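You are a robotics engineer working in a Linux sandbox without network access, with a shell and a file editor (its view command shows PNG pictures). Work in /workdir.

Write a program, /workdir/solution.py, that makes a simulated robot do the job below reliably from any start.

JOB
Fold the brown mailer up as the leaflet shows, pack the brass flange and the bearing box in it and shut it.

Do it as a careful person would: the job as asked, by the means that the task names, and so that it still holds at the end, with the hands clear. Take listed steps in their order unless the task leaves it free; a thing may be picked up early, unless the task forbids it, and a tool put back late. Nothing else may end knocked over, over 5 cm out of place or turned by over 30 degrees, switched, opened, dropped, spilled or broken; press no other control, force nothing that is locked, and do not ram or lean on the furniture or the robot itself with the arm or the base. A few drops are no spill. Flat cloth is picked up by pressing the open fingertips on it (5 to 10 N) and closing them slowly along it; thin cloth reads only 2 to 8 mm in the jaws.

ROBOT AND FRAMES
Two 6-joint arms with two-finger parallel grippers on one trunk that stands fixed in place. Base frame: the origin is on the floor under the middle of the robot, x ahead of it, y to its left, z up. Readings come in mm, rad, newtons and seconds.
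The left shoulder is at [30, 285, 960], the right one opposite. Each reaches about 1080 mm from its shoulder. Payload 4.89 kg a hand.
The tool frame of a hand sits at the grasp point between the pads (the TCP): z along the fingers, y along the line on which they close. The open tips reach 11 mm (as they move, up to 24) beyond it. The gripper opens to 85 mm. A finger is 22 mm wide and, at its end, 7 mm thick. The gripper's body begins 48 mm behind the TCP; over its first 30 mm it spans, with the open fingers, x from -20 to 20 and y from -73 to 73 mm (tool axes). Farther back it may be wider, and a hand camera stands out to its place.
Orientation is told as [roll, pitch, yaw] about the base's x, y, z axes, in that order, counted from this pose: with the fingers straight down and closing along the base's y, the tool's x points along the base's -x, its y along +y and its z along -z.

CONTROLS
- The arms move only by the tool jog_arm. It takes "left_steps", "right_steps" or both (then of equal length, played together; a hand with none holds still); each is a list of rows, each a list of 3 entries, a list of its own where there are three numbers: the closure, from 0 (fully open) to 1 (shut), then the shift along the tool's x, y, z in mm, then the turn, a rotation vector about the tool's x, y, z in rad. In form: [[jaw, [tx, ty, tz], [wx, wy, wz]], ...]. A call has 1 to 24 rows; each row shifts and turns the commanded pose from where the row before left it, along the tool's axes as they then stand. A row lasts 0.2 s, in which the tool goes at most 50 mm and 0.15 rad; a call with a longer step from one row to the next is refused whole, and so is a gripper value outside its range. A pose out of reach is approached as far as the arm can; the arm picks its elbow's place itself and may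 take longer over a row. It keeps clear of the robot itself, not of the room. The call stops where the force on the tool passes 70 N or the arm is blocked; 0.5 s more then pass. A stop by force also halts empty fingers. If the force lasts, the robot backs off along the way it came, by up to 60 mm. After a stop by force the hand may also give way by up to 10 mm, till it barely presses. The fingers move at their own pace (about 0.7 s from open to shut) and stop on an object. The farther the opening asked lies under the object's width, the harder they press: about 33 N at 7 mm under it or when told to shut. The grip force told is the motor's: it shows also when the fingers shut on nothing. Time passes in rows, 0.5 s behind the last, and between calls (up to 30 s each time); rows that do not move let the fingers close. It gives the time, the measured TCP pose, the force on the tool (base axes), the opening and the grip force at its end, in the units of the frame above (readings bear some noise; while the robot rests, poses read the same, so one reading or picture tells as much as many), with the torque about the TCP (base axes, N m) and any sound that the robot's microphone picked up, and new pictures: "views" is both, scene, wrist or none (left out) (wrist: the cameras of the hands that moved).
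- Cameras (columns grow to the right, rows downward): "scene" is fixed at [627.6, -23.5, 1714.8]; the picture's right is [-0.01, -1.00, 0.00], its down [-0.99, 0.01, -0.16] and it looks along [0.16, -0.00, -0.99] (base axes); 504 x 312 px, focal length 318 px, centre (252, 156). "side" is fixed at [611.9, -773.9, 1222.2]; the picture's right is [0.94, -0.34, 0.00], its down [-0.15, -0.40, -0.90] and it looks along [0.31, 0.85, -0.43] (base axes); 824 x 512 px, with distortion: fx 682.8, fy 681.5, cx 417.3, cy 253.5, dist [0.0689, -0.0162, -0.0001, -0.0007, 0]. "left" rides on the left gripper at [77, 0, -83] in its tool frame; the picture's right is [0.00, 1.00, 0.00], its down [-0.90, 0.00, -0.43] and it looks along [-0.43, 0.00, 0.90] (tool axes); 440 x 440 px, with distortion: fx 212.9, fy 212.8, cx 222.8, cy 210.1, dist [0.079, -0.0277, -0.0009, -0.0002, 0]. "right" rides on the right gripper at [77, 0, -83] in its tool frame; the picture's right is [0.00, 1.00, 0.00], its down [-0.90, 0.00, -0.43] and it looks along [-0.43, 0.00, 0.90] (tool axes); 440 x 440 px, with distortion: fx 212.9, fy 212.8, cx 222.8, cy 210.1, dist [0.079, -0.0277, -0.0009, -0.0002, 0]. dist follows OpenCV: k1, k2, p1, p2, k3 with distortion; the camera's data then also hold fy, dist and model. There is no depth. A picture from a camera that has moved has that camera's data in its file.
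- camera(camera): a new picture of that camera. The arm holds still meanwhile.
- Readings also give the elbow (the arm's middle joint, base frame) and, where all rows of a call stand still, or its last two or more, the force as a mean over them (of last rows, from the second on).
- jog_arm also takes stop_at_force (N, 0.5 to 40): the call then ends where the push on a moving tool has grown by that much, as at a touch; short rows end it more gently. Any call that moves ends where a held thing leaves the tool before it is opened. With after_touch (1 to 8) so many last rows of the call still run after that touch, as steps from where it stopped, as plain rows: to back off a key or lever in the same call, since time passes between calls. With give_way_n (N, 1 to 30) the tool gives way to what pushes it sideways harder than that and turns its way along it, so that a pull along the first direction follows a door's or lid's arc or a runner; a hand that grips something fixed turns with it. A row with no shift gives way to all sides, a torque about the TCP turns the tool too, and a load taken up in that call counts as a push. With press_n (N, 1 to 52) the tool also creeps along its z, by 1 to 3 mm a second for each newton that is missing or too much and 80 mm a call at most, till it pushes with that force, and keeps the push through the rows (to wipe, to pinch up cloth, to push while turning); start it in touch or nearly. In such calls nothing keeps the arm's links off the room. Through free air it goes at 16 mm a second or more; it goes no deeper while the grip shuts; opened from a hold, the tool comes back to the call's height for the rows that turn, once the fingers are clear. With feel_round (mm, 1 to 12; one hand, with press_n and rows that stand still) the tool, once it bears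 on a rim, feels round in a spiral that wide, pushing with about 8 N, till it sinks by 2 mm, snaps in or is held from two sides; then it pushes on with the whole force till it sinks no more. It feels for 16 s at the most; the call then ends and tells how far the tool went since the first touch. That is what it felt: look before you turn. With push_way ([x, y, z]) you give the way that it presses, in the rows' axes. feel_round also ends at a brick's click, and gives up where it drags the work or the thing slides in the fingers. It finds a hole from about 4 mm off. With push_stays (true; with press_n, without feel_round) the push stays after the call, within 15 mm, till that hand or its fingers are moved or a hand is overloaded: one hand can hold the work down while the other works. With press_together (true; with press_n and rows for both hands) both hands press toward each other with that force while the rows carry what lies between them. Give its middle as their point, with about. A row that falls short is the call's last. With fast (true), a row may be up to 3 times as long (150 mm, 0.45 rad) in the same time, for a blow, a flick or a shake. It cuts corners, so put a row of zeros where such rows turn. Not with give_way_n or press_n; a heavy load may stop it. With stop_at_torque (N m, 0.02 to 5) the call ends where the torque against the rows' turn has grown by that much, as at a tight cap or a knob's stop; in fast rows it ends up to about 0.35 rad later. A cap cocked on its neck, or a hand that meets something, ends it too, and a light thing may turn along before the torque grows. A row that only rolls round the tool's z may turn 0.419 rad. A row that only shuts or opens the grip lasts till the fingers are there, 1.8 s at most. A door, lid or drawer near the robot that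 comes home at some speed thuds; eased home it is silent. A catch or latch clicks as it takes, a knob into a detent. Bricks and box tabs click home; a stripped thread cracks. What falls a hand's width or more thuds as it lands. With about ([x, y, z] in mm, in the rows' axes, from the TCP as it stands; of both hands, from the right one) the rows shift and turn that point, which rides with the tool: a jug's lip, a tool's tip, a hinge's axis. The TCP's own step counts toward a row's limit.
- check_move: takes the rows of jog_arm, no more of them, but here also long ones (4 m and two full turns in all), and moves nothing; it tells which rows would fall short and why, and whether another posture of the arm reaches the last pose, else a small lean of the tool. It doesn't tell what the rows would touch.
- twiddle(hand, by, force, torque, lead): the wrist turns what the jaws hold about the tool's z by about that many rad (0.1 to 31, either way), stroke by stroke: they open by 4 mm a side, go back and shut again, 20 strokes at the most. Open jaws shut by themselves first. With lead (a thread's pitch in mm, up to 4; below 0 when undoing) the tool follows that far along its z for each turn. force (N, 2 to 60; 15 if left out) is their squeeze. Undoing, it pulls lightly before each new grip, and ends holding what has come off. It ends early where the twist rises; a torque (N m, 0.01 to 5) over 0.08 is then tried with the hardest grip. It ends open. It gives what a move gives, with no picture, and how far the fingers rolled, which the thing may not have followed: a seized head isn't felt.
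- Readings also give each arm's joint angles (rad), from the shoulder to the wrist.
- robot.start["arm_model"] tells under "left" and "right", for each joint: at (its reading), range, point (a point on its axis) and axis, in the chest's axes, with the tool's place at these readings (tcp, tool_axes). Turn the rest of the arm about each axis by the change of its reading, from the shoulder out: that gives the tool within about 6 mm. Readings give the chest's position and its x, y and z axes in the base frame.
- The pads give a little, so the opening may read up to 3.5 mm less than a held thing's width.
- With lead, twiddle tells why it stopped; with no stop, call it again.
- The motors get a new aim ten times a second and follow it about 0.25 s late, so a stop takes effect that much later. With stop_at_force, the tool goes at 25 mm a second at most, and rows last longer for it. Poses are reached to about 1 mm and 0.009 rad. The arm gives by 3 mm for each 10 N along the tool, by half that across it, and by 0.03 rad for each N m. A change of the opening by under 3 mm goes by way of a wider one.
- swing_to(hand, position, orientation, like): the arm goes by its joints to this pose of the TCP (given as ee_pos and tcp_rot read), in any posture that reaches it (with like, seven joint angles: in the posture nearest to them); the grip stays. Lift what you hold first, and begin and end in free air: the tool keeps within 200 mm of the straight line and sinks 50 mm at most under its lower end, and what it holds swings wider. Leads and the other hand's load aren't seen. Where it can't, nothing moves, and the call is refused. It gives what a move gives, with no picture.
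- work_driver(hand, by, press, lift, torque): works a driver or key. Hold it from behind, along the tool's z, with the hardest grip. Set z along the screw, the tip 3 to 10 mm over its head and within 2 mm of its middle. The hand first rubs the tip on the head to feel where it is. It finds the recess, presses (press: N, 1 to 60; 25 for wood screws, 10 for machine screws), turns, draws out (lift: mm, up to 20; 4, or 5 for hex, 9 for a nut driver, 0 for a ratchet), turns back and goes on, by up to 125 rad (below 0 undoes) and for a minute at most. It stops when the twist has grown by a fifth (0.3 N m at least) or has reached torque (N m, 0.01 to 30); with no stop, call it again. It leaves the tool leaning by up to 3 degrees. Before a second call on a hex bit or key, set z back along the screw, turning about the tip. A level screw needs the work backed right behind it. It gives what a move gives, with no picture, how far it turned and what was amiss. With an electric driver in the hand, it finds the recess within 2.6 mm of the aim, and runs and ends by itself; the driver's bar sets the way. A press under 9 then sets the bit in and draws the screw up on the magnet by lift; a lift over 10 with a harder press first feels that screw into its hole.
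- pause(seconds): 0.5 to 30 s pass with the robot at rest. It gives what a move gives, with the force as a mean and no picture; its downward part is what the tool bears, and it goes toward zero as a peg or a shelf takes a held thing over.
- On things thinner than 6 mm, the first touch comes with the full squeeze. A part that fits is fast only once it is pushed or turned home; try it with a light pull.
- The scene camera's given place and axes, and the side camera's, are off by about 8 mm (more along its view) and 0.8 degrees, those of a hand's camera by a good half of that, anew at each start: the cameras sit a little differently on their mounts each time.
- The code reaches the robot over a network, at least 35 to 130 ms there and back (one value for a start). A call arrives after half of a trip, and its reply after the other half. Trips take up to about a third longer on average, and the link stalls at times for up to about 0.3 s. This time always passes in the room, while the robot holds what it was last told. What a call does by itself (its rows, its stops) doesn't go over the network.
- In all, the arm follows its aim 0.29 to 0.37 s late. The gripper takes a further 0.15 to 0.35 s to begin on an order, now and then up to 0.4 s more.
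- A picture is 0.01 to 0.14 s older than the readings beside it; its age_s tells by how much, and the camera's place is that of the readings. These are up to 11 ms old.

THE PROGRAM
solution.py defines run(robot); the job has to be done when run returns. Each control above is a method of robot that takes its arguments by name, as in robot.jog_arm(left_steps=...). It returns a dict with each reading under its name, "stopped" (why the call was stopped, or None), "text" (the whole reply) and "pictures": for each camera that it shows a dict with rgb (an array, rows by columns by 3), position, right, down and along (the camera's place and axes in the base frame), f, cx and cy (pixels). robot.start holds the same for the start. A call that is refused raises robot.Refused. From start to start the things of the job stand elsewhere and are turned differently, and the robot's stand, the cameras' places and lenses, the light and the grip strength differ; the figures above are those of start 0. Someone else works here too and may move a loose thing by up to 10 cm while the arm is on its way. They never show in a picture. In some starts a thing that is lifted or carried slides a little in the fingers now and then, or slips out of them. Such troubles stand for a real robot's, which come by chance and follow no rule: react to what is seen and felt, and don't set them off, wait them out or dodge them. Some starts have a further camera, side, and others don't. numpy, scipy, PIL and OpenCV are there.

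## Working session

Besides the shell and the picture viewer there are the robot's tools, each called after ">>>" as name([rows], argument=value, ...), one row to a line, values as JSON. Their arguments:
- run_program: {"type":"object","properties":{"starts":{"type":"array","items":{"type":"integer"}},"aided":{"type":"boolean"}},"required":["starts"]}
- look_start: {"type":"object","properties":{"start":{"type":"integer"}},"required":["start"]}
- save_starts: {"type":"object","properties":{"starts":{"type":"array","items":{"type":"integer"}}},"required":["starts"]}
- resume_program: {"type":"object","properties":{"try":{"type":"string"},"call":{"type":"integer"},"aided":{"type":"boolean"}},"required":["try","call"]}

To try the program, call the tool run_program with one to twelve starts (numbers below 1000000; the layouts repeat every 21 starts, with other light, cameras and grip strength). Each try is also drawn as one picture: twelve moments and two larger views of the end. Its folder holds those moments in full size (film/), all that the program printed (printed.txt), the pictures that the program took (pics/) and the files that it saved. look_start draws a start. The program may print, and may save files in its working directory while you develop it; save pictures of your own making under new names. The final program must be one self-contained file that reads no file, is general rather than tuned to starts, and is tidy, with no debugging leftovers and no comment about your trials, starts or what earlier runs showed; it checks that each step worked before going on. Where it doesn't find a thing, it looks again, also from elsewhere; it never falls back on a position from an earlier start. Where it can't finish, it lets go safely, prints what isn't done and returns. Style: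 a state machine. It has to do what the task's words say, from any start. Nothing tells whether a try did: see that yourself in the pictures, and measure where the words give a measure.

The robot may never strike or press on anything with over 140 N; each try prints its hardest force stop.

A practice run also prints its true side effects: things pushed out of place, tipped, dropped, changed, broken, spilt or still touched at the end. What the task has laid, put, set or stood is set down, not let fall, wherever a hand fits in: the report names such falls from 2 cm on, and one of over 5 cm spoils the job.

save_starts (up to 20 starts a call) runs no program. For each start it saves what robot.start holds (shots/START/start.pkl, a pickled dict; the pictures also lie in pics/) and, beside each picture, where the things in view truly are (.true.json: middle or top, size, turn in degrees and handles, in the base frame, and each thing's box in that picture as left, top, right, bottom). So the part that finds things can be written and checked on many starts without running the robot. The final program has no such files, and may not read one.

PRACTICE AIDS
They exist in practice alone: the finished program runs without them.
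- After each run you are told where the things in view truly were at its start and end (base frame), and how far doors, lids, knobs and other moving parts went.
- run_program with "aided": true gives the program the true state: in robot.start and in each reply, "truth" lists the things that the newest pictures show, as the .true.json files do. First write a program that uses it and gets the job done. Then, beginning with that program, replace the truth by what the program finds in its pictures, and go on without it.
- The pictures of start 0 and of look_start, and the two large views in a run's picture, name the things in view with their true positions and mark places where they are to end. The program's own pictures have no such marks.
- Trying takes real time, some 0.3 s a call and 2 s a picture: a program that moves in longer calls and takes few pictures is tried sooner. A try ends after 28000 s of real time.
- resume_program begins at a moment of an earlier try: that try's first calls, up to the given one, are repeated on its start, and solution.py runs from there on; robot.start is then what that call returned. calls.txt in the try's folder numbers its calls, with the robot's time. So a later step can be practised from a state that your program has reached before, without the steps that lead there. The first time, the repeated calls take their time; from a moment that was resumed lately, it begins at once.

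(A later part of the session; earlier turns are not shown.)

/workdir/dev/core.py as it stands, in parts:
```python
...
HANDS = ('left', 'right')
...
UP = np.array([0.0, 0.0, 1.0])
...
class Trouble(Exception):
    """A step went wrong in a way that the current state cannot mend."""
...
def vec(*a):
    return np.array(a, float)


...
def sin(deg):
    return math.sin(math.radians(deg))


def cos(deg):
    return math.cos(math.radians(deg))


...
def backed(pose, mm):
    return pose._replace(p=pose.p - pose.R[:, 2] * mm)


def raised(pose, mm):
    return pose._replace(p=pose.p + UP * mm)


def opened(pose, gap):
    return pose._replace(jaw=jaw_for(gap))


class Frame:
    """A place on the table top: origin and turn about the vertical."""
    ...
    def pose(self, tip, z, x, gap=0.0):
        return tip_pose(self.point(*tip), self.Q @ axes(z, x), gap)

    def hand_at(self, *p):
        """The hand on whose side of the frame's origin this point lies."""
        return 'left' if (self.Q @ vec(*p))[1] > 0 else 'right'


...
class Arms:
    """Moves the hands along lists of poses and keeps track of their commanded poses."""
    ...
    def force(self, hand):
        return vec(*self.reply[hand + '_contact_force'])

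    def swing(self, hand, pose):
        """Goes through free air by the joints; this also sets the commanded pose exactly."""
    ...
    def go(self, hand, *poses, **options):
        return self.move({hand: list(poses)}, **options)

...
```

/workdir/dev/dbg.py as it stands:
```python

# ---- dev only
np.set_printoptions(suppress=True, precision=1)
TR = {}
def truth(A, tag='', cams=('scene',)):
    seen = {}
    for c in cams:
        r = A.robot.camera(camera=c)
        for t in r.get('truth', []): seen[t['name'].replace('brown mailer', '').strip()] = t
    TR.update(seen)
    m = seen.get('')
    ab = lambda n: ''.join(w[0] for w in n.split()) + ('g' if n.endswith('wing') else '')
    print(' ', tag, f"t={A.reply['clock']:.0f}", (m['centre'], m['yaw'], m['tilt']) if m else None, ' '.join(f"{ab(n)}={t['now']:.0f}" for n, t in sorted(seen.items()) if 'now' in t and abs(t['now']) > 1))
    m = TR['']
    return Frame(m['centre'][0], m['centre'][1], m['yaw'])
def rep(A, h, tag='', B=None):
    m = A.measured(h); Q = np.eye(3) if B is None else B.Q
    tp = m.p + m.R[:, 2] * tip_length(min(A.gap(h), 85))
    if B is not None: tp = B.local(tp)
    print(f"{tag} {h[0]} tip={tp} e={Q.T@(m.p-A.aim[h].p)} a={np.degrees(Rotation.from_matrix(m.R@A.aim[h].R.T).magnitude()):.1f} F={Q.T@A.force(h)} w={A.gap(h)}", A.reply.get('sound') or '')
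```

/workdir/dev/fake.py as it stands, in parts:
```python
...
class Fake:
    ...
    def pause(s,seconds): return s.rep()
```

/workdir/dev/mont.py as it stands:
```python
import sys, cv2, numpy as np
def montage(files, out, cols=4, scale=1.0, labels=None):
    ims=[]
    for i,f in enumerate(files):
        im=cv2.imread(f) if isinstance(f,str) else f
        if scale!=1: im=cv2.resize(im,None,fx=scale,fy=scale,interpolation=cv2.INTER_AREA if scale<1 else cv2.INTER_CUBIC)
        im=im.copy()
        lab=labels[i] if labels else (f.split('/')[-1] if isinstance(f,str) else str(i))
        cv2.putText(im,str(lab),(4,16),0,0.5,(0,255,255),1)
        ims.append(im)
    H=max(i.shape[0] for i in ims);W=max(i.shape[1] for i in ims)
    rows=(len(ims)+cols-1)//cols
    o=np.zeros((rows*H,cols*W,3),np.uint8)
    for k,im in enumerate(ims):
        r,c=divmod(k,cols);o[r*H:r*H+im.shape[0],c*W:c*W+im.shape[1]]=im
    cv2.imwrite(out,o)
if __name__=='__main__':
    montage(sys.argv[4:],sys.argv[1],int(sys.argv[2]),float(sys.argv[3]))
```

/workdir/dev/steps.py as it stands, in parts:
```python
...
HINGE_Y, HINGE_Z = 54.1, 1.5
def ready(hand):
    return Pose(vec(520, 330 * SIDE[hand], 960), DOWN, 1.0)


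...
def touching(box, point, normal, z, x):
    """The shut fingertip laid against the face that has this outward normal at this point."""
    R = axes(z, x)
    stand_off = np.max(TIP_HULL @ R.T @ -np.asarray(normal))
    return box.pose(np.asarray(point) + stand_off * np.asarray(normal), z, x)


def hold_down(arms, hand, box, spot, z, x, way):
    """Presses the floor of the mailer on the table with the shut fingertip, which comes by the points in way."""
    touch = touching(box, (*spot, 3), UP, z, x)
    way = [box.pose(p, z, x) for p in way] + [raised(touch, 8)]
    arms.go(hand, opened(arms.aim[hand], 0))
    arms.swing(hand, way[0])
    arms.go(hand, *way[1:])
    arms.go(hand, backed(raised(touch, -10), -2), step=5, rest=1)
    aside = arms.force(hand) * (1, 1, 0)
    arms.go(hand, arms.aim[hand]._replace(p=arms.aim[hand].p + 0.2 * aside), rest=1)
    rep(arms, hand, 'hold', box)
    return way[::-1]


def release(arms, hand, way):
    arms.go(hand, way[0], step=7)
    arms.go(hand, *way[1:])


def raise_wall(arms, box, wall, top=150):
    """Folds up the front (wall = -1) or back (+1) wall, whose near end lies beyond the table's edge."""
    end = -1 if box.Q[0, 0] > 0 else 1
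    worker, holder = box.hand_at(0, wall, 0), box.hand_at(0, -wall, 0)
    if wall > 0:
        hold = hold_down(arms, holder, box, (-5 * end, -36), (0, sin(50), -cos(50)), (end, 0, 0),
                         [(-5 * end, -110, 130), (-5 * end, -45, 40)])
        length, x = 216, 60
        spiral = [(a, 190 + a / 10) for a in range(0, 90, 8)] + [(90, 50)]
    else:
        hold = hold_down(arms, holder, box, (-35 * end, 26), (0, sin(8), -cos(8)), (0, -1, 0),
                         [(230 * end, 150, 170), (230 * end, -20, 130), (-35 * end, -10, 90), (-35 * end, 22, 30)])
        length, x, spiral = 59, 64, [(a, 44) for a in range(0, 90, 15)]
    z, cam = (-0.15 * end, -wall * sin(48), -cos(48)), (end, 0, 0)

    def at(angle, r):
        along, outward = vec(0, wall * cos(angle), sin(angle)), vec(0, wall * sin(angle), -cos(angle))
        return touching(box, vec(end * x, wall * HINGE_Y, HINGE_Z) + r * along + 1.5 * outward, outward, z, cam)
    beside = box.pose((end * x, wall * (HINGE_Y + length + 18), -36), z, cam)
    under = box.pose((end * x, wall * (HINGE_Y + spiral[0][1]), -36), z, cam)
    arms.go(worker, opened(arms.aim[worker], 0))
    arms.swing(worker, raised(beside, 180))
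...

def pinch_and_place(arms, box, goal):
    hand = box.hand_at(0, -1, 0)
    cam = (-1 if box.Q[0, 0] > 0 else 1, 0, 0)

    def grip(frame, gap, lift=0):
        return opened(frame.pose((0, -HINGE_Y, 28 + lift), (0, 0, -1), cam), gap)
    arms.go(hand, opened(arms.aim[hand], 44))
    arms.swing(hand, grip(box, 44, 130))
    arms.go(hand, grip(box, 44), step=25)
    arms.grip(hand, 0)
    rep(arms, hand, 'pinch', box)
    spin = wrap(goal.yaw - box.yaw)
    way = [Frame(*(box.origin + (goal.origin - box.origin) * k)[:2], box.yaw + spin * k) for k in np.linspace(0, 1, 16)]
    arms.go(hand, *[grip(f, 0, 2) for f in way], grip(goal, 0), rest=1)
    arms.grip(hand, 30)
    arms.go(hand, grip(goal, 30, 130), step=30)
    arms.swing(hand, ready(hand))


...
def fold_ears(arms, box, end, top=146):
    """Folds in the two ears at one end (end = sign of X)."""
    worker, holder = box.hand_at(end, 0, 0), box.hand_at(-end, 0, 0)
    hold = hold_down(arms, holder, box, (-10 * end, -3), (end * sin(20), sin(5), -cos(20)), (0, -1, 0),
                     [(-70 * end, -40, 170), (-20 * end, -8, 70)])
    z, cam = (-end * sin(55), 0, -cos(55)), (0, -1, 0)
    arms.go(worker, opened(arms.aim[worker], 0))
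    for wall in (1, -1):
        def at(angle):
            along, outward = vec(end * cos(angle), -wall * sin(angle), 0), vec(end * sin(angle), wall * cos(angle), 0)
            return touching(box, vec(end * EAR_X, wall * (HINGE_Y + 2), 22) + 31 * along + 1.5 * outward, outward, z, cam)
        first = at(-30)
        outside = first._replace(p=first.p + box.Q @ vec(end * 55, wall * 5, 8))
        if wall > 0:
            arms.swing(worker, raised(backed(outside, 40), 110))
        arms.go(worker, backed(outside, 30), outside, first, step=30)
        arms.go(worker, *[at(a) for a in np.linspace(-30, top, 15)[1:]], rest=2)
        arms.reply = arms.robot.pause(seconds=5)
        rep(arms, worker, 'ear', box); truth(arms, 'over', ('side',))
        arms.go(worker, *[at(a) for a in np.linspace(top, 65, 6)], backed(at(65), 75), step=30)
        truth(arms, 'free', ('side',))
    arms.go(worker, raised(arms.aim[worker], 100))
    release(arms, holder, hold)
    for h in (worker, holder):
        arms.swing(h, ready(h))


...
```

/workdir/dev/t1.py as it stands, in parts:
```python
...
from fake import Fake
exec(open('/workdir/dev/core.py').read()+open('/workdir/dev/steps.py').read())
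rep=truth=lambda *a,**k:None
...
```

>>> resume_program(try="018_start8", call=142, aided=true)

```text
start 8: the program ran to its end; ended at 316 s after 47 calls; force stops 0; side effects: sp mailer on the floor; picture: runs/019_start8/film.png
truly, at the start (base frame, mm): brown mailer middle [761.0, -11.0, 741.0], turned -74.0 degrees; brass flange middle [670.0, -281.0, 748.0], turned 34.0 degrees; brown mailer inside top [765.0, -9.0, 743.0], turned -74.0 degrees; bearing box middle [901.0, 258.0, 749.0], turned 98.0 degrees; brown mailer left inner wall middle [710.0, 165.0, 741.0], turned to 0.0 degrees (shut 90.0, open 0.0); brown mailer left wall top middle [719.0, 134.0, 741.0], turned to 0.0 degrees (shut 90.0, open 0.0); brown mailer left outer wall middle [728.0, 103.0, 741.0], turned to -0.0 degrees (shut 90.0, open 0.0); brown mailer left front ear middle [652.0, 70.0, 741.0], turned to -0.0 degrees (shut 90.0, open 0.0); brown mailer left back ear middle [810.0, 117.0, 741.0], turned to 0.0 degrees (shut 90.0, open 0.0); brown mailer front wall middle [682.0, -34.0, 741.0], turned to 0.0 degrees (shut 90.0, open 0.0); brown mailer left lid wing middle [893.0, 131.0, 741.0], turned to 0.0 degrees (shut 90.0, open 0.0); brown mailer right front ear middle [713.0, -138.0, 741.0], turned to -0.0 degrees (shut 90.0, open 0.0); brown mailer back wall middle [842.0, 13.0, 741.0], turned to -0.0 degrees (shut 90.0, open 0.0); brown mailer right inner wall middle [813.0, -186.0, 741.0], turned to 0.0 degrees (shut 90.0, open 0.0); brown mailer right wall top middle [804.0, -155.0, 741.0], turned to 0.0 degrees (shut 90.0, open 0.0); brown mailer right outer wall middle [795.0, -124.0, 741.0], turned to -0.0 degrees (shut 90.0, open 0.0)
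truly, at the end (base frame, mm): brown mailer middle [369.0, -237.0, 1.0], turned -106.0 degrees; brass flange middle [670.0, -281.0, 748.0], turned 34.0 degrees; brown mailer inside top [373.0, -238.0, 3.0], turned -106.0 degrees; bearing box middle [901.0, 258.0, 749.0], turned 98.0 degrees
truly, parts that move: brown mailer left inner wall turns from 90 (shut) to 0 (open) degrees: 0 at the start, 0 to 0 on the way, -0 at the end; brown mailer left wall top turns from 90 (shut) to 0 (open) degrees: 0 at the start, -0.1 to 0.4 on the way, 0.4 at the end; brown mailer left outer wall turns from 90 (shut) to 0 (open) degrees: -0 at the start, -0.4 to 1.7 on the way, 1.7 at the end; brown mailer left front ear turns from 90 (shut) to 0 (open) degrees: -0 at the start, -11.7 to 141.8 on the way, 82.5 at the end; brown mailer left back ear turns from 90 (shut) to 0 (open) degrees: 0 at the start, -0.7 to 141.8 on the way, 82.7 at the end; brown mailer front wall turns from 90 (shut) to 0 (open) degrees: 0 at the start, 0 to 140.4 on the way, 77.5 at the end; brown mailer left lid wing turns from 90 (shut) to 0 (open) degrees: 0 at the start, 0 to 1.7 on the way, 1.7 at the end; brown mailer right front ear turns from 90 (shut) to 0 (open) degrees: -0 at the start, -11.7 to 142 on the way, 85.1 at the end
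0.7 1.9 2.2] w=52.6 
  roll t=290 ([605.0, -3.0, 741.0], -90.0, 0) bw=76 fw=77 lbe=83 lfe=83 rbe=106 rfe=107 riw=15 row=94 rwt=61
(18, 90, 35, 52) r tip=[66.2 -9.6 44.7] e=[0.9 0.4 1.5] a=0.2 F=[-0.2 -1.2  2.8] w=52.6 
  roll t=292 ([605.0, -3.0, 741.0], -90.0, 0) bw=76 fw=77 lbe=83 lfe=83 rbe=107 rfe=106 riw=37 row=94 rwt=65
(8, 90, 28, 52) r tip=[ 64.3 -10.2  32.9] e=[ 0.1 -0.3  1.1] a=0.3 F=[-1.2  1.7  2. ] w=52.6 
  roll t=294 ([605.0, -3.0, 741.0], -90.0, 0) bw=76 fw=77 lbe=83 lfe=83 rbe=102 rfe=102 riw=61 row=93 rwt=60
(6, 90, 26, 40) r tip=[ 70.1 -10.3  29.2] e=[ 0.  -0.3  1. ] a=0.1 F=[-0.5  1.3  1.6] w=40.6 
  roll t=296 ([605.0, -3.0, 741.0], -90.0, 0) bw=75 fw=77 lbe=83 lfe=83 rbe=89 rfe=89 riw=77 row=88 rwt=59
(4, 90, 26, 28) r tip=[75.8 -9.8 27.7] e=[-0.2  0.2  0.6] a=0.2 F=[-1.5 -1.4  1. ] w=28.9 
  roll t=298 ([605.0, -3.0, 741.0], -90.0, 0) bw=76 fw=77 lbe=83 lfe=83 rbe=89 rfe=89 riw=99 row=89 rwt=51
(2, 90, 26, 18) r tip=[80.4 -8.4 27.4] e=[-0.6  1.5  0.9] a=0.2 F=[ 0.3 -0.   0.1] w=22.3 
  roll t=303 ([607.0, -4.0, 743.0], -90.0, 1) bw=76 fw=77 lfe=83 rbe=89 rfe=89 riw=110 row=89 rwt=48 tf=1
(0, 90, 26, 10) r tip=[84.9 -8.2 26.9] e=[-0.1  1.7  0.8] a=0.2 F=[1.6 0.5 3.1] w=17.9 
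  roll t=305 ([607.0, -7.0, 741.0], -90.0, 0) bw=77 fw=78 lfe=83 rbe=89 rfe=89 riw=116 row=90 rwt=48 tf=1
clock: 307.0
left_ee_pos: [574.4, 81.6, 934.3]
left_tcp_rot: [0.073, -0.244, -1.59]
left_contact_force: [1.2, -0.2, -0.2]
left_mean force: [0.3, -0.09, -0.12]
left_torque: [0.01, 0.01, 0.02]
left_grip_width: 0.0
left_finger_force: 30.3
left_joint angles: [0.276, 0.3, 0.0, 1.84, 2.274, 1.354, -1.292]
left_elbow: [179.6, 379.6, 1368.3]
right_ee_pos: [596.7, -88.0, 791.5]
right_tcp_rot: [0.0, -0.003, 0.002]
right_contact_force: [0.0, -2.0, 2.6]
right_mean force: [-0.1, -1.46, 3.08]
right_torque: [-0.06, 0.0, 0.03]
right_grip_width: 16.5
right_finger_force: 32.5
right_joint angles: [0.34, 0.599, 0.0, 1.759, 2.361, 1.573, 0.34]
right_elbow: [284.7, -332.1, 1311.0]
right joints allow a turn about the tool's z of: [2.618, -3.316]
chest position: [-0.2, -0.1, 960.0]
chest axes: [[1.0, 0.0, 0.0001], [0.0, 1.0, 0.0], [-0.0001, 0.0, 1.0]]
pinch r tip=[85.  -8.2 27. ] e=[0.  1.7 0.9] a=0.2 F=[ 2.  -0.   2.6] w=16.5 
  pinch t=307 ([607.0, -6.0, 741.0], -90.0, 0) bw=78 fw=78 lfe=83 rbe=89 rfe=89 riw=116 row=90 rwt=50 tf=1
  free t=310 ([573.0, -14.0, 788.0], -89.0, 50) bw=78 fw=78 lfe=83 low=2 rbe=89 rfe=89 riw=100 row=88 rwt=45
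  A t=316 ([369.0, -237.0, 1.0], -106.0, 0)
```

```bash
cd /workdir; head -22 runs/019_start8/printed.txt | cut -c1-170; ls runs/019_start8/pics/*side.png | tr '\n' ' '; python3 - <<'EOF'
import glob,cv2,sys
sys.path.insert(0,'dev')
from mont import montage
fs=sorted(glob.glob('runs/019_start8/pics/*side.png'))
ims=[cv2.imread(f)[230:470,370:620] for f in fs[1:13]]
montage(ims,'view/a.png',4,1.3,[f.split('/')[-1] for f in fs[1:13]])
EOF
```

```text
  A t=261 ([605.0, -3.0, 741.0], -90.0, 0) lbe=83 lfe=83 rbe=81 rfe=84
hold l tip=[-35.9  -4.6   4.4] e=[ 0.   1.3 11.1] a=0.6 F=[-2.7 -1.7 27. ] w=0.0 
under r tip=[191.6 -45.4 -34.7] e=[1.6 0.5 1.3] a=0.3 F=[ 8.7 -0.9  0.7] w=0.3 
up r tip=[121.7 -10.2  71.7] e=[-0.7 -0.2 -0.7] a=0.2 F=[ 1.  -0.7 -0.7] w=0.3 
  up t=280 ([605.0, -3.0, 741.0], -90.0, 0) bw=76 fw=77 lbe=83 lfe=83 rbe=82 rfe=84 riw=3 row=68 rwt=4
(60, 104, 54, 52) r tip=[91.6 -9.9 76.1] e=[ 0.5  0.1 -0.5] a=0.0 F=[ 0.6 -1.1  0.8] w=52.6 
  roll t=285 ([605.0, -3.0, 741.0], -90.0, 0) bw=75 fw=77 lbe=83 lfe=83 rbe=91 rfe=91 riw=8 row=91 rwt=9
(60, 90, 52, 52) r tip=[76.5 -9.5 74.7] e=[-0.6  0.5  0.1] a=0.0 F=[ 2.5 -0.2  0.1] w=52.6 
  roll t=286 ([605.0, -3.0, 741.0], -90.0, 0) bw=75 fw=77 lbe=83 lfe=83 rbe=106 rfe=108 riw=12 row=94 rwt=16
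(45, 90, 48, 52) r tip=[ 71.7 -10.2  67.1] e=[ 0.1 -0.2  0.5] a=0.2 F=[0.7 1.2 1.5] w=52.6 
  roll t=288 ([605.0, -3.0, 741.0], -90.0, 0) bw=75 fw=77 lbe=83 lfe=83 rbe=103 rfe=104 riw=13 row=93 rwt=38
(30, 90, 42, 52) r tip=[ 67.6 -10.6  56.7] e=[ 0.1 -0.6  1.5] a=0.2 F=[0.7 1.9 2.2] w=52.6 
  roll t=290 ([605.0, -3.0, 741.0], -90.0, 0) bw=76 fw=77 lbe=83 lfe=83 rbe=106 rfe=107 riw=15 row=94 rwt=61
(18, 90, 35, 52) r tip=[66.2 -9.6 44.7] e=[0.9 0.4 1.5] a=0.2 F=[-0.2 -1.2  2.8] w=52.6 
  roll t=292 ([605.0, -3.0, 741.0], -90.0, 0) bw=76 fw=77 lbe=83 lfe=83 rbe=107 rfe=106 riw=37 row=94 rwt=65
(8, 90, 28, 52) r tip=[ 64.3 -10.2  32.9] e=[ 0.1 -0.3  1.1] a=0.3 F=[-1.2  1.7  2. ] w=52.6 
  roll t=294 ([605.0, -3.0, 741.0], -90.0, 0) bw=76 fw=77 lbe=83 lfe=83 rbe=102 rfe=102 riw=61 row=93 rwt=60
(6, 90, 26, 40) r tip=[ 70.1 -10.3  29.2] e=[ 0.  -0.3  1. ] a=0.1 F=[-0.5  1.3  1.6] w=40.6 
  roll t=296 ([605.0, -3.0, 741.0], -90.0, 0) bw=75 fw=77 lbe=83 lfe=83 rbe=89 rfe=89 riw=77 row=88 rwt=59
(4, 90, 26, 28) r tip=[75.8 -9.8 27.7] e=[-0.2  0.2  0.6] a=0.2 F=[-1.5 -1.4  1. ] w=28.9 
  roll t=298 ([605.0, -3.0, 741.0], -90.0, 0) bw=76 fw=77 lbe=83 lfe=83 rbe=89 rfe=89 riw=99 row=89 rwt=51
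(2, 90, 26, 18) r tip=[80.4 -8.4 27.4] e=[-0.6  1.5  0.9] a=0.2 F=[ 0.3 -0.   0.1] w=22.3 
runs/019_start8/pics/179_side.png runs/019_start8/pics/192_side.png runs/019_start8/pics/195_side.png runs/019_start8/pics/197_side.png runs/019_start8/pics/199_side.png runs/019_start8/pics/201_side.png runs/019_start8/pics/204_side.png runs/019_start8/pics/206_side.png runs/019_start8/pics/208_side.png runs/019_start8/pics/210_side.png runs/019_start8/pics/214_side.png runs/019_start8/pics/216_side.png runs/019_start8/pics/218_side.png runs/019_start8/pics/222_side.png runs/019_start8/pics/227_side.png 
```

View /workdir/view/a.png

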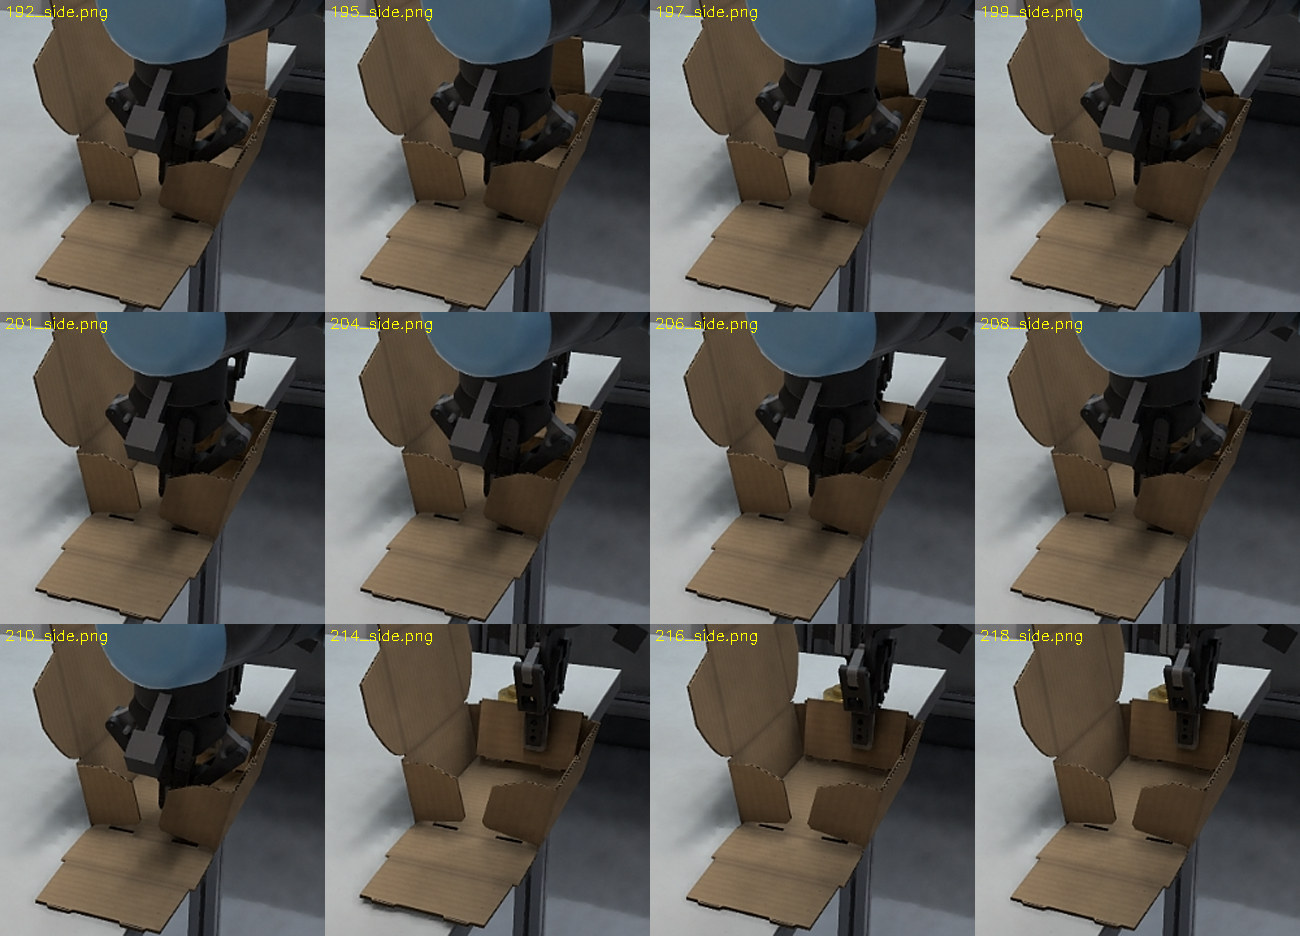

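```bash
cd /workdir; grep -E "t=" runs/01[3456]_start8/printed.txt | grep -E "bw=|fw=" | cut -c1-150 | tail -42
```

```text
runs/013_start8/printed.txt:  up t=100 ([624.0, -32.0, 741.0], -1.0, 0) fw=68 l=21
runs/013_start8/printed.txt:  over t=102 ([624.0, -32.0, 741.0], -1.0, 0) fw=105 l=21
runs/013_start8/printed.txt:  free t=105 ([623.0, -32.0, 741.0], -1.0, 0) fw=53 l=21
runs/013_start8/printed.txt:  front t=114 ([622.0, -33.0, 741.0], -2.0, 0) fw=53 l=21 tf=54
runs/013_start8/printed.txt:  A t=134 ([621.0, -32.0, 742.0], -3.0, 0) fw=43 l=21 tf=54
runs/014_start8/printed.txt:   t=311 ([617.0, -21.0, 741.0], -1.0, 0) fw=91 lfe=-26 rfe=-26
runs/015_start8/printed.txt:  up t=70 ([616.0, -21.0, 741.0], 0.0, 0) bw=2 fw=2 l=135
runs/015_start8/printed.txt:  over t=80 ([616.0, -21.0, 742.0], 1.0, 1) bw=49 fw=2 llwg=-18 l=142 rlwg=-15 tf=-45
runs/015_start8/printed.txt:  free t=84 ([616.0, -20.0, 741.0], 1.0, 0) bw=20 fw=2 llwg=-6 l=86 tf=-23
runs/015_start8/printed.txt:  back t=91 ([616.0, -20.0, 741.0], 1.0, 0) bw=20 fw=1 llwg=-6 l=86 rlwg=-2 tf=-23
runs/015_start8/printed.txt:  up t=111 ([616.0, -20.0, 741.0], 1.0, 0) bw=20 fw=71 l=85 rlwg=-2 tf=-23
runs/015_start8/printed.txt:  over t=121 ([616.0, -18.0, 741.0], 0.0, 0) bw=20 fw=139 lfe=-8 l=85 rfe=-8 rlwg=-2
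runs/015_start8/printed.txt:  free t=125 ([616.0, -18.0, 741.0], 0.0, 0) bw=20 fw=82 l=85 rlwg=-2 tf=-23
runs/015_start8/printed.txt:  front t=135 ([616.0, -18.0, 741.0], 0.0, 0) bw=20 fw=82 llwg=-6 l=85 rlwg=-2 tf=-23
runs/015_start8/printed.txt:  over t=177 ([606.0, 1.0, 741.0], -90.0, 0) bw=18 fw=82 l=84 rbe=-2
runs/015_start8/printed.txt:  free t=179 ([606.0, 1.0, 741.0], -90.0, 0) bw=18 fw=82 l=84 rbe=-2
runs/015_start8/printed.txt:  over t=191 ([606.0, 0.0, 741.0], -90.0, 0) bw=18 fw=77 l=84 rbe=-2 rfe=142
runs/015_start8/printed.txt:  free t=194 ([606.0, 0.0, 741.0], -90.0, 0) bw=18 fw=76 llwg=-6 l=84 rfe=83
runs/015_start8/printed.txt:  over t=226 ([605.0, 0.0, 741.0], -89.0, 0) bw=19 fw=76 llwg=-6 l=84 rbe=-2 rfe=83
runs/015_start8/printed.txt:  free t=229 ([605.0, 0.0, 741.0], -89.0, 0) bw=19 fw=76 llwg=-6 l=84 rbe=-2 rfe=83
runs/015_start8/printed.txt:  over t=241 ([605.0, 0.0, 741.0], -89.0, 0) bw=19 fw=79 lfe=143 l=84 rbe=-2 rfe=83
runs/015_start8/printed.txt:  free t=244 ([605.0, 0.0, 741.0], -89.0, 0) bw=19 fw=76 lfe=84 l=84 rbe=-2 rfe=83
runs/016_start8/printed.txt:   t=68 ([615.0, -21.0, 741.0], 1.0, 0) bw=1
runs/016_start8/printed.txt:   t=70 ([615.0, -21.0, 741.0], 1.0, 0) bw=3 l=3
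runs/016_start8/printed.txt:   t=72 ([615.0, -21.0, 741.0], 1.0, 0) bw=5 l=4
runs/016_start8/printed.txt:   t=74 ([615.0, -21.0, 742.0], 1.0, 1) bw=6 l=5 tf=1
runs/016_start8/printed.txt:   t=76 ([616.0, -21.0, 743.0], 1.0, 2) bw=7 fw=2 l=6 tf=2
runs/016_start8/printed.txt:   t=78 ([616.0, -21.0, 745.0], 1.0, 3) bw=9 fw=4 l=8 tf=2
runs/016_start8/printed.txt:   t=80 ([616.0, -21.0, 746.0], 1.0, 5) bw=12 fw=5 l=10 tf=2
runs/016_start8/printed.txt:   t=82 ([616.0, -21.0, 749.0], 1.0, 8) bw=14 fw=8 l=12 tf=4
runs/016_start8/printed.txt:   t=84 ([616.0, -21.0, 750.0], 1.0, 9) bw=22 fw=9 l=13 row=1 tf=4
runs/016_start8/printed.txt:   t=86 ([616.0, -21.0, 747.0], 1.0, 6) bw=42 fw=6 l=12 row=1 tf=4
```

```bash
cd /workdir; grep -E "fw=" runs/014_start8/printed.txt | cut -c1-150 | tail -12; python3 - <<'EOF'
import re
s=open('dev/steps.py').read()
old=s[s.index("def hold_down("):s.index("def pinch_and_place(")]
new='''def hold_down(arms, hand, box, spot, z, x, way):
    """Presses the floor of the mailer on the table with the shut fingertip, which comes by the points in way."""
    touch = touching(box, (*spot, 3), UP, z, x)
    way = [box.pose(p, z, x) for p in way] + [raised(touch, 8)]
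    arms.go(hand, opened(arms.aim[hand], 0))
    arms.swing(hand, way[0])
    press(arms, hand, way)
    rep(arms, hand, 'hold', box)
    return way


def press(arms, hand, way):
    arms.go(hand, *way)
    arms.go(hand, backed(raised(way[-1], -18), -2), step=5, rest=1)
    aside = arms.force(hand) * (1, 1, 0)
    arms.go(hand, arms.aim[hand]._replace(p=arms.aim[hand].p + 0.2 * aside), rest=1)


def release(arms, hand, way):
    arms.go(hand, way[-1], step=7)
    arms.go(hand, *way[::-1])


def raise_wall(arms, box, wall, top=163):
    """Folds up the front (wall = -1) or back (+1) wall, whose near end lies beyond the table's edge."""
    end = -1 if box.Q[0, 0] > 0 else 1
    worker, holder = box.hand_at(0, wall, 0), box.hand_at(0, -wall, 0)
    if wall > 0:
        hold = hold_down(arms, holder, box, (-5 * end, -34), (0, sin(50), -cos(50)), (end, 0, 0),
                         [(-5 * end, -175, 120), (-5 * end, -55, 30)])
        length, x = 216, 60
        spiral = [(a, 190 + a / 10) for a in range(0, 90, 8)] + [(90, 50)]
    else:
        hold = hold_down(arms, holder, box, (-35 * end, 24), (0, sin(14), -cos(14)), (0, -1, 0),
                         [(230 * end, 150, 170), (230 * end, -20, 130), (-35 * end, -10, 90), (-35 * end, 18, 30)])
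        length, x, spiral = 59, 64, [(a, 44) for a in range(0, 90, 15)]
    z, cam = (-0.15 * end, -wall * sin(48), -cos(48)), (end, 0, 0)

    def at(angle, r):
        along, outward = vec(0, wall * cos(angle), sin(angle)), vec(0, wall * sin(angle), -cos(angle))
        return touching(box, vec(end * x, wall * HINGE_Y, HINGE_Z) + r * along + 1.5 * outward, outward, z, cam)
    beside = box.pose((end * x, wall * (HINGE_Y + length + 18), -36), z, cam)
    under = box.pose((end * x, wall * (HINGE_Y + spiral[0][1]), -36), z, cam)
    arms.go(worker, opened(arms.aim[worker], 0))
    arms.swing(worker, raised(beside, 180))
    arms.go(worker, raised(beside, 52))
    if arms.go(worker, beside, step=5, stop_at_force=12):
        raise Trouble('the finger met the table')
    arms.go(worker, under, step=20)
    rep(arms, worker, 'under', box)
    arms.go(worker, *[at(a, r) for a, r in spiral], step=20)
    rep(arms, worker, 'up', box); truth(arms, 'up', ('side',))
    r = spiral[-1][1]
    arms.go(worker, *[at(a, r) for a in np.linspace(90, 142, 8)])
    rep(arms, worker, 'half', box); truth(arms, 'half', ('side',))
    if wall > 0:
        release(arms, holder, hold)
    arms.go(worker, *[at(a, r) for a in np.linspace(142, top, 5)], rest=2)
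    arms.reply = arms.robot.pause(seconds=6)
    rep(arms, worker, 'over', box); truth(arms, 'over', ('side',))
    arms.go(worker, *[at(a, r) for a in np.linspace(top, 142, 4)])
    if wall > 0:
        press(arms, holder, hold)
    arms.go(worker, *[at(a, r) for a in np.linspace(142, 75, 6)], backed(at(75, r), 30), raised(backed(at(75, r), 130), 20), step=25)
    truth(arms, 'free', ('side',))
    release(arms, holder, hold)
    for h in (worker, holder):
        arms.swing(h, ready(h))


'''
s=s.replace(old,new).replace("first = at(-30)","first = at(-42)").replace("np.linspace(-30, top, 15)","np.linspace(-42, top, 16)")
open('dev/steps.py','w').write(s)
EOF
cat > dev/m3.py <<'EOF'

def run(robot):
    A = Arms(robot)
    for h in HANDS: A.swing(h, ready(h))
    B = truth(A, 'ready')
    raise_wall(A, B, 1)
    B = truth(A, 'back')
    if TR['back wall']['now'] < 75: return
    raise_wall(A, B, -1)
    B = truth(A, 'front')
    if TR['front wall']['now'] < 75: return
    pinch_and_place(A, B, Frame(583 + 20, 0, -90))
    B = truth(A, 'A', ('scene', 'side'))
    fold_ears(A, B, 1)
    B = truth(A, 'A', ('scene', 'side'))
    fold_ears(A, B, -1)
    B = truth(A, 'A', ('scene', 'side'))
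EOF
cat dev/core.py dev/dbg.py dev/steps.py dev/m3.py > solution.py
```

```text
   t=311 ([617.0, -21.0, 741.0], -1.0, 0) fw=91 lfe=-26 rfe=-26
```

>>> resume_program(try="013_start8", call=35, aided=true)

```text
start 8: the program ran to its end; ended at 108 s after 34 calls; force stops 0; side effects: none; picture: runs/020_start8/film.png
truly, at the start (base frame, mm): brown mailer middle [761.0, -11.0, 741.0], turned -74.0 degrees; brass flange middle [670.0, -281.0, 748.0], turned 34.0 degrees; brown mailer inside top [765.0, -9.0, 743.0], turned -74.0 degrees; bearing box middle [901.0, 258.0, 749.0], turned 98.0 degrees; brown mailer left inner wall middle [710.0, 165.0, 741.0], turned to 0.0 degrees (shut 90.0, open 0.0); brown mailer left wall top middle [719.0, 134.0, 741.0], turned to 0.0 degrees (shut 90.0, open 0.0); brown mailer left outer wall middle [728.0, 103.0, 741.0], turned to -0.0 degrees (shut 90.0, open 0.0); brown mailer left front ear middle [652.0, 70.0, 741.0], turned to -0.0 degrees (shut 90.0, open 0.0); brown mailer left back ear middle [810.0, 117.0, 741.0], turned to 0.0 degrees (shut 90.0, open 0.0); brown mailer front wall middle [682.0, -34.0, 741.0], turned to 0.0 degrees (shut 90.0, open 0.0); brown mailer left lid wing middle [893.0, 131.0, 741.0], turned to 0.0 degrees (shut 90.0, open 0.0); brown mailer right front ear middle [713.0, -138.0, 741.0], turned to -0.0 degrees (shut 90.0, open 0.0); brown mailer back wall middle [842.0, 13.0, 741.0], turned to -0.0 degrees (shut 90.0, open 0.0); brown mailer right inner wall middle [813.0, -186.0, 741.0], turned to 0.0 degrees (shut 90.0, open 0.0); brown mailer right wall top middle [804.0, -155.0, 741.0], turned to 0.0 degrees (shut 90.0, open 0.0); brown mailer right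 outer wall middle [795.0, -124.0, 741.0], turned to -0.0 degrees (shut 90.0, open 0.0)
truly, at the end (base frame, mm): brown mailer middle [630.0, -67.0, 741.0], turned 18.0 degrees; brass flange middle [670.0, -281.0, 748.0], turned 34.0 degrees; brown mailer inside top [629.0, -63.0, 743.0], turned 18.0 degrees; bearing box middle [901.0, 258.0, 749.0], turned 98.0 degrees; brown mailer left front ear middle [551.0, -178.0, 742.0], turned to 0.7 degrees (shut 90.0, open 0.0); brown mailer tuck flap middle [592.0, 55.0, 916.0], turned to 1.2 degrees (shut 90.0, open 0.0); brown mailer left inner wall middle [456.0, -122.0, 741.0], turned to -0.0 degrees (shut 90.0, open 0.0); brown mailer left wall top middle [486.0, -112.0, 741.0], turned to -0.1 degrees (shut 90.0, open 0.0); brown mailer front wall middle [655.0, -146.0, 742.0], turned to 1.0 degrees (shut 90.0, open 0.0); brown mailer left outer wall middle [518.0, -102.0, 741.0], turned to -0.4 degrees (shut 90.0, open 0.0); brown mailer lid middle [601.0, 27.0, 844.0], turned to 0.1 degrees (shut 90.0, open 0.0); brown mailer right lid wing middle [695.0, 56.0, 844.0], turned to 0.2 degrees (shut 90.0, open 0.0); brown mailer left lid wing middle [507.0, -3.0, 844.0], turned to 0.2 degrees (shut 90.0, open 0.0); brown mailer left back ear middle [507.0, -37.0, 767.0], turned to -1.1 degrees (shut 90.0, open 0.0); brown mailer back wall middle [610.0, -4.0, 769.0], turned to 66.8 degrees (shut 90.0, open 0.0); brown mailer right front ear middle [758.0, -112.0, 742.0], turned to 0.1 degrees (shut 90.0, open 0.0)
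truly, parts that move: brown mailer left inner wall turns from 90 (shut) to 0 (open) degrees: 0 at the start, 0 to 0 on the way, -0 at the end; brown mailer left wall top turns from 90 (shut) to 0 (open) degrees: 0 at the start, -0.1 to 0 on the way, -0.1 at the end; brown mailer left outer wall turns from 90 (shut) to 0 (open) degrees: -0 at the start, -0.4 to -0 on the way, -0.4 at the end; brown mailer left front ear turns from 90 (shut) to 0 (open) degrees: -0 at the start, -0 to 0.7 on the way, 0.7 at the end; brown mailer left back ear turns from 90 (shut) to 0 (open) degrees: 0 at the start, -3.7 to 0.4 on the way, -1.1 at the end; brown mailer front wall turns from 90 (shut) to 0 (open) degrees: 0 at the start, 0 to 2.6 on the way, 1 at the end; brown mailer left lid wing turns from 90 (shut) to 0 (open) degrees: 0 at the start, 0 to 0.2 on the way, 0.2 at the end; brown mailer right front ear turns from 90 (shut) to 0 (open) degrees: -0 at the start, -0 to 0.2 on the way, 0.1 at the end
  ready t=52 ([615.0, -21.0, 742.0], 1.0, 0) 
hold r tip=[  5.  -32.5   6.6] e=[1.  0.4 8.6] a=0.5 F=[-2.2  1.2 20.2] w=0.3 
under l tip=[-63.  246.2 -34.1] e=[-3.1  2.1  1.8] a=0.2 F=[-1.5  8.8 -0.3] w=0.0 
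up l tip=[-61.6  62.2  52.7] e=[-1.6  1.1  1.2] a=0.1 F=[-0.5  1.9  1.7] w=0.0 
  up t=76 ([616.0, -21.0, 741.0], 1.0, 0) bw=87 fw=2 tf=1
half l tip=[-60.8  18.6  38.2] e=[-0.8  1.6  3. ] a=0.2 F=[-1.   4.   4.7] w=0.0 
  half t=78 ([616.0, -21.0, 741.0], 1.0, 0) bw=137 fw=2 lbe=-4 tf=1
over l tip=[-60.9   8.   22. ] e=[-0.9  0.   0.1] a=0.1 F=[0.7 0.5 0.3] w=0.0 
  over t=91 ([630.0, -66.0, 741.0], 17.0, 0) bw=73 lbe=-1 rbe=-1 tf=1
  free t=101 ([630.0, -67.0, 741.0], 18.0, 0) bw=67 lbe=-1 rbe=-1 tf=1
  back t=108 ([630.0, -67.0, 741.0], 18.0, 0) bw=67 lbe=-1 tf=1
```

```bash
cd /workdir; python3 - <<'EOF'
s=open('dev/steps.py').read()
old=s[s.index("    def at(angle, r):\n        along, outward = vec(0, wall"):s.index("def pinch_and_place(")]
new='''    def at(angle, r, x=x):
        along, outward = vec(0, wall * cos(angle), sin(angle)), vec(0, wall * sin(angle), -cos(angle))
        return touching(box, vec(end * x, wall * HINGE_Y, HINGE_Z) + r * along + 1.5 * outward, outward, z, cam)

    def arc(a, b, r, x=x):
        return [at(t, r, x) for t in np.linspace(a, b, int(abs(b - a) / 8) + 2)]
    beside = box.pose((end * x, wall * (HINGE_Y + length + 18), -36), z, cam)
    under = box.pose((end * x, wall * (HINGE_Y + spiral[0][1]), -36), z, cam)
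    arms.go(worker, opened(arms.aim[worker], 0))
    arms.swing(worker, raised(beside, 180))
    arms.go(worker, raised(beside, 52))
    if arms.go(worker, beside, step=5, stop_at_force=12):
        raise Trouble('the finger met the table')
    arms.go(worker, under, step=20)
    rep(arms, worker, 'under', box)
    arms.go(worker, *[at(a, r) for a, r in spiral], step=20)
    rep(arms, worker, 'up', box); truth(arms, 'up', ('side',))
    r, first = spiral[-1][1], 90
    if wall > 0:
        r, first = 46, 45
        arms.go(worker, *arc(90, 128, r), *arc(128, first, r), at(first, r, -62))
        x = -62
        release(arms, holder, hold)
        truth(arms, 'half', ('side',))
        hold = hold_down(arms, holder, box, (-104 * end, -94), (0, sin(50), -cos(50)), (end, 0, 0), [(-104 * end, -140, 70)])
    arms.go(worker, *arc(first, top, r, x), rest=2)
    arms.reply = arms.robot.pause(seconds=6)
    rep(arms, worker, 'over', box); truth(arms, 'over', ('side',))
    arms.go(worker, *arc(top, 75, r, x), backed(at(75, r, x), 30), raised(backed(at(75, r, x), 130), 20), step=25)
    truth(arms, 'free', ('side',))
    release(arms, holder, hold)
    for h in (worker, holder):
        arms.swing(h, ready(h))


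'''
s=s.replace(old,new).replace("[(-5 * end, -175, 120), (-5 * end, -55, 30)])","[(-5 * end, -110, 100), (-5 * end, -45, 30)])").replace("(-5 * end, -34)","(-5 * end, -26)")
open('dev/steps.py','w').write(s)
EOF
cat dev/core.py dev/dbg.py dev/steps.py dev/m3.py > solution.py
```

```text
(no output)
```

>>> resume_program(try="013_start8", call=35, aided=true)

```text
start 8: the program ran to its end; ended at 283 s after 119 calls; force stops 0; side effects: none; picture: runs/021_start8/film.png
truly, at the start (base frame, mm): brown mailer middle [761.0, -11.0, 741.0], turned -74.0 degrees; brass flange middle [670.0, -281.0, 748.0], turned 34.0 degrees; brown mailer inside top [765.0, -9.0, 743.0], turned -74.0 degrees; bearing box middle [901.0, 258.0, 749.0], turned 98.0 degrees; brown mailer left inner wall middle [710.0, 165.0, 741.0], turned to 0.0 degrees (shut 90.0, open 0.0); brown mailer left wall top middle [719.0, 134.0, 741.0], turned to 0.0 degrees (shut 90.0, open 0.0); brown mailer left outer wall middle [728.0, 103.0, 741.0], turned to -0.0 degrees (shut 90.0, open 0.0); brown mailer left front ear middle [652.0, 70.0, 741.0], turned to -0.0 degrees (shut 90.0, open 0.0); brown mailer left back ear middle [810.0, 117.0, 741.0], turned to 0.0 degrees (shut 90.0, open 0.0); brown mailer front wall middle [682.0, -34.0, 741.0], turned to 0.0 degrees (shut 90.0, open 0.0); brown mailer left lid wing middle [893.0, 131.0, 741.0], turned to 0.0 degrees (shut 90.0, open 0.0); brown mailer right front ear middle [713.0, -138.0, 741.0], turned to -0.0 degrees (shut 90.0, open 0.0); brown mailer back wall middle [842.0, 13.0, 741.0], turned to -0.0 degrees (shut 90.0, open 0.0); brown mailer right inner wall middle [813.0, -186.0, 741.0], turned to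 0.0 degrees (shut 90.0, open 0.0); brown mailer right wall top middle [804.0, -155.0, 741.0], turned to 0.0 degrees (shut 90.0, open 0.0); brown mailer right outer wall middle [795.0, -124.0, 741.0], turned to -0.0 degrees (shut 90.0, open 0.0)
truly, at the end (base frame, mm): brown mailer middle [605.0, 0.0, 741.0], turned -90.0 degrees; brass flange middle [670.0, -281.0, 748.0], turned 34.0 degrees; brown mailer inside top [609.0, 0.0, 743.0], turned -90.0 degrees; bearing box middle [901.0, 258.0, 749.0], turned 98.0 degrees; brown mailer right inner wall middle [604.0, -183.0, 742.0], turned to 0.2 degrees (shut 90.0, open 0.0); brown mailer left inner wall middle [605.0, 183.0, 742.0], turned to -0.1 degrees (shut 90.0, open 0.0); brown mailer right wall top middle [604.0, -151.0, 742.0], turned to 0.3 degrees (shut 90.0, open 0.0); brown mailer left wall top middle [605.0, 151.0, 742.0], turned to -0.1 degrees (shut 90.0, open 0.0); brown mailer right lid wing middle [677.0, -99.0, 852.0], turned to 0.2 degrees (shut 90.0, open 0.0); brown mailer left lid wing middle [678.0, 98.0, 852.0], turned to 0.2 degrees (shut 90.0, open 0.0); brown mailer left front ear middle [570.0, 87.0, 773.0], turned to 84.7 degrees (shut 90.0, open 0.0); brown mailer right front ear middle [569.0, -87.0, 773.0], turned to 85.8 degrees (shut 90.0, open 0.0); brown mailer right outer wall middle [604.0, -118.0, 742.0], turned to 0.0 degrees (shut 90.0, open 0.0); brown mailer left outer wall middle [605.0, 118.0, 742.0], turned to 0.1 degrees (shut 90.0, open 0.0); brown mailer right back ear middle [640.0, -88.0, 773.0], turned to 82.8 degrees (shut 90.0, open 0.0); brown mailer left back ear middle [641.0, 88.0, 773.0], turned to 82.1 degrees (shut 90.0, open 0.0)
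truly, parts that move: brown mailer left inner wall turns from 90 (shut) to 0 (open) degrees: 0 at the start, -0.1 to 0 on the way, -0.1 at the end; brown mailer left wall top turns from 90 (shut) to 0 (open) degrees: 0 at the start, -0.1 to 0 on the way, -0.1 at the end; brown mailer left outer wall turns from 90 (shut) to 0 (open) degrees: -0 at the start, -2 to 0.1 on the way, 0.1 at the end; brown mailer left front ear turns from 90 (shut) to 0 (open) degrees: -0 at the start, -41.1 to 143.8 on the way, 84.7 at the end; brown mailer left back ear turns from 90 (shut) to 0 (open) degrees: 0 at the start, -28.1 to 140.6 on the way, 82.1 at the end; brown mailer front wall turns from 90 (shut) to 0 (open) degrees: 0 at the start, -0.1 to 150.1 on the way, 81.1 at the end; brown mailer left lid wing turns from 90 (shut) to 0 (open) degrees: 0 at the start, 0 to 0.2 on the way, 0.2 at the end; brown mailer right front ear turns from 90 (shut) to 0 (open) degrees: -0 at the start, -41.1 to 146.5 on the way, 85.8 at the end
 -93.    6.7] e=[ 1.4 -0.7  8.7] a=0.6 F=[-3.  -1.8 21.4] w=0.3 
over l tip=[61.8 15.5 25.7] e=[-0.1  3.6  5. ] a=0.3 F=[-3.1  8.  10.7] w=0.0 
  over t=102 ([615.0, -24.0, 742.0], 0.0, 0) bw=148 lbe=-28 l=1 rbe=-28 tf=1
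  free t=108 ([615.0, -24.0, 742.0], 0.0, 0) bw=86 rbe=-12 tf=1
  back t=114 ([615.0, -24.0, 742.0], 0.0, 0) bw=86 lbe=-12 low=-2 tf=1
hold l tip=[35.5 23.8  4.6] e=[ 1.  -1.3 11.8] a=0.4 F=[-4.   2.  25.7] w=0.0 
under r tip=[-64.1 -97.5 -34.5] e=[-0.1  0.6  1.5] a=0.1 F=[-0.1  0.  -0.1] w=0.3 
up r tip=[-64.1 -74.6  43.6] e=[-0.1  0.6  2.3] a=0.2 F=[ 0.1 -2.3 -2.7] w=0.3 
  up t=137 ([615.0, -24.0, 741.0], 0.0, 0) bw=86 fw=74 lbe=-12 low=-2 rbe=-12
over r tip=[-64.2 -13.9  26.3] e=[-0.3 -0.2  6. ] a=0.6 F=[ 0.7 -1.6 10.7] w=0.3 
  over t=147 ([615.0, -23.0, 741.0], -1.0, 0) bw=86 fw=150 lbe=-12 lfe=-41 low=-2 rbe=-12 rfe=-41
  free t=153 ([615.0, -23.0, 741.0], -1.0, 0) bw=86 fw=88 lbe=-12 lfe=-20 low=-2 rbe=-12 rfe=-20
  front t=164 ([615.0, -23.0, 741.0], -1.0, 0) bw=86 fw=88 lbe=-12 lfe=-20 low=-2 rfe=-20
pinch r tip=[ -1.4 -52.9  28. ] e=[-1.4  1.2  0.2] a=0.3 F=[-0.3 -0.1  0.1] w=2.9 
  A t=183 ([604.0, 0.0, 741.0], -90.0, 0) lbe=-12 lfe=-20 rbe=-12 rfe=-20
hold l tip=[-8.4 -3.1  3.3] e=[1.2 1.1 9.1] a=0.5 F=[ 0.6 -2.6 18.6] w=0.0 
ear r tip=[66.8 28.3 23.2] e=[ 0.9 -0.5  1.2] a=0.1 F=[ 0.5 -0.3  0. ] w=0.2 
  over t=206 ([604.0, 0.0, 741.0], -90.0, 0) bw=80 fw=88 lbe=-12 lfe=-20 rbe=142 rfe=-20
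  free t=209 ([604.0, 0.0, 741.0], -90.0, 0) bw=78 fw=88 lbe=-12 lfe=-20 rbe=83 rfe=-20
ear r tip=[ 65.6 -30.5  22.6] e=[-0.3 -1.7  0.6] a=0.1 F=[0.4 0.9 0.3] w=0.2 
  over t=221 ([604.0, 0.0, 741.0], -90.0, 0) bw=78 fw=82 lbe=-12 lfe=-20 rbe=83 rfe=146
  free t=224 ([604.0, 0.0, 741.0], -90.0, 0) bw=78 fw=81 lbe=-12 lfe=-20 rbe=83 rfe=86
  A t=232 ([604.0, 0.0, 741.0], -90.0, 0) lbe=-12 lfe=-20 rbe=83 rfe=86
hold r tip=[ 9.3 -2.5  3.3] e=[-0.2  0.4  9.1] a=0.3 F=[ 0.9 -1.7 18.4] w=0.2 
ear l tip=[-66.  28.  22.] e=[-0.2 -0.8 -0.1] a=0.2 F=[-0.2 -0.5  0.2] w=0.0 
  over t=255 ([604.0, 0.0, 741.0], -90.0, 0) bw=82 fw=81 lbe=140 lfe=-20 rbe=83 rfe=86
  free t=258 ([604.0, 0.0, 741.0], -90.0, 0) bw=80 fw=81 lbe=82 rbe=83 rfe=86
ear l tip=[-66.1 -28.3  22.5] e=[-0.3  0.5  0.4] a=0.2 F=[-1.5  0.   0.6] w=0.0 
  over t=272 ([604.0, 0.0, 741.0], -90.0, 0) bw=80 fw=83 lbe=82 lfe=144 rbe=83 rfe=86
  free t=274 ([604.0, 0.0, 741.0], -90.0, 0) bw=80 fw=81 lbe=82 lfe=85 rbe=83 rfe=86
  A t=283 ([605.0, 0.0, 741.0], -90.0, 0) lbe=82 lfe=85 rbe=83 rfe=86
```

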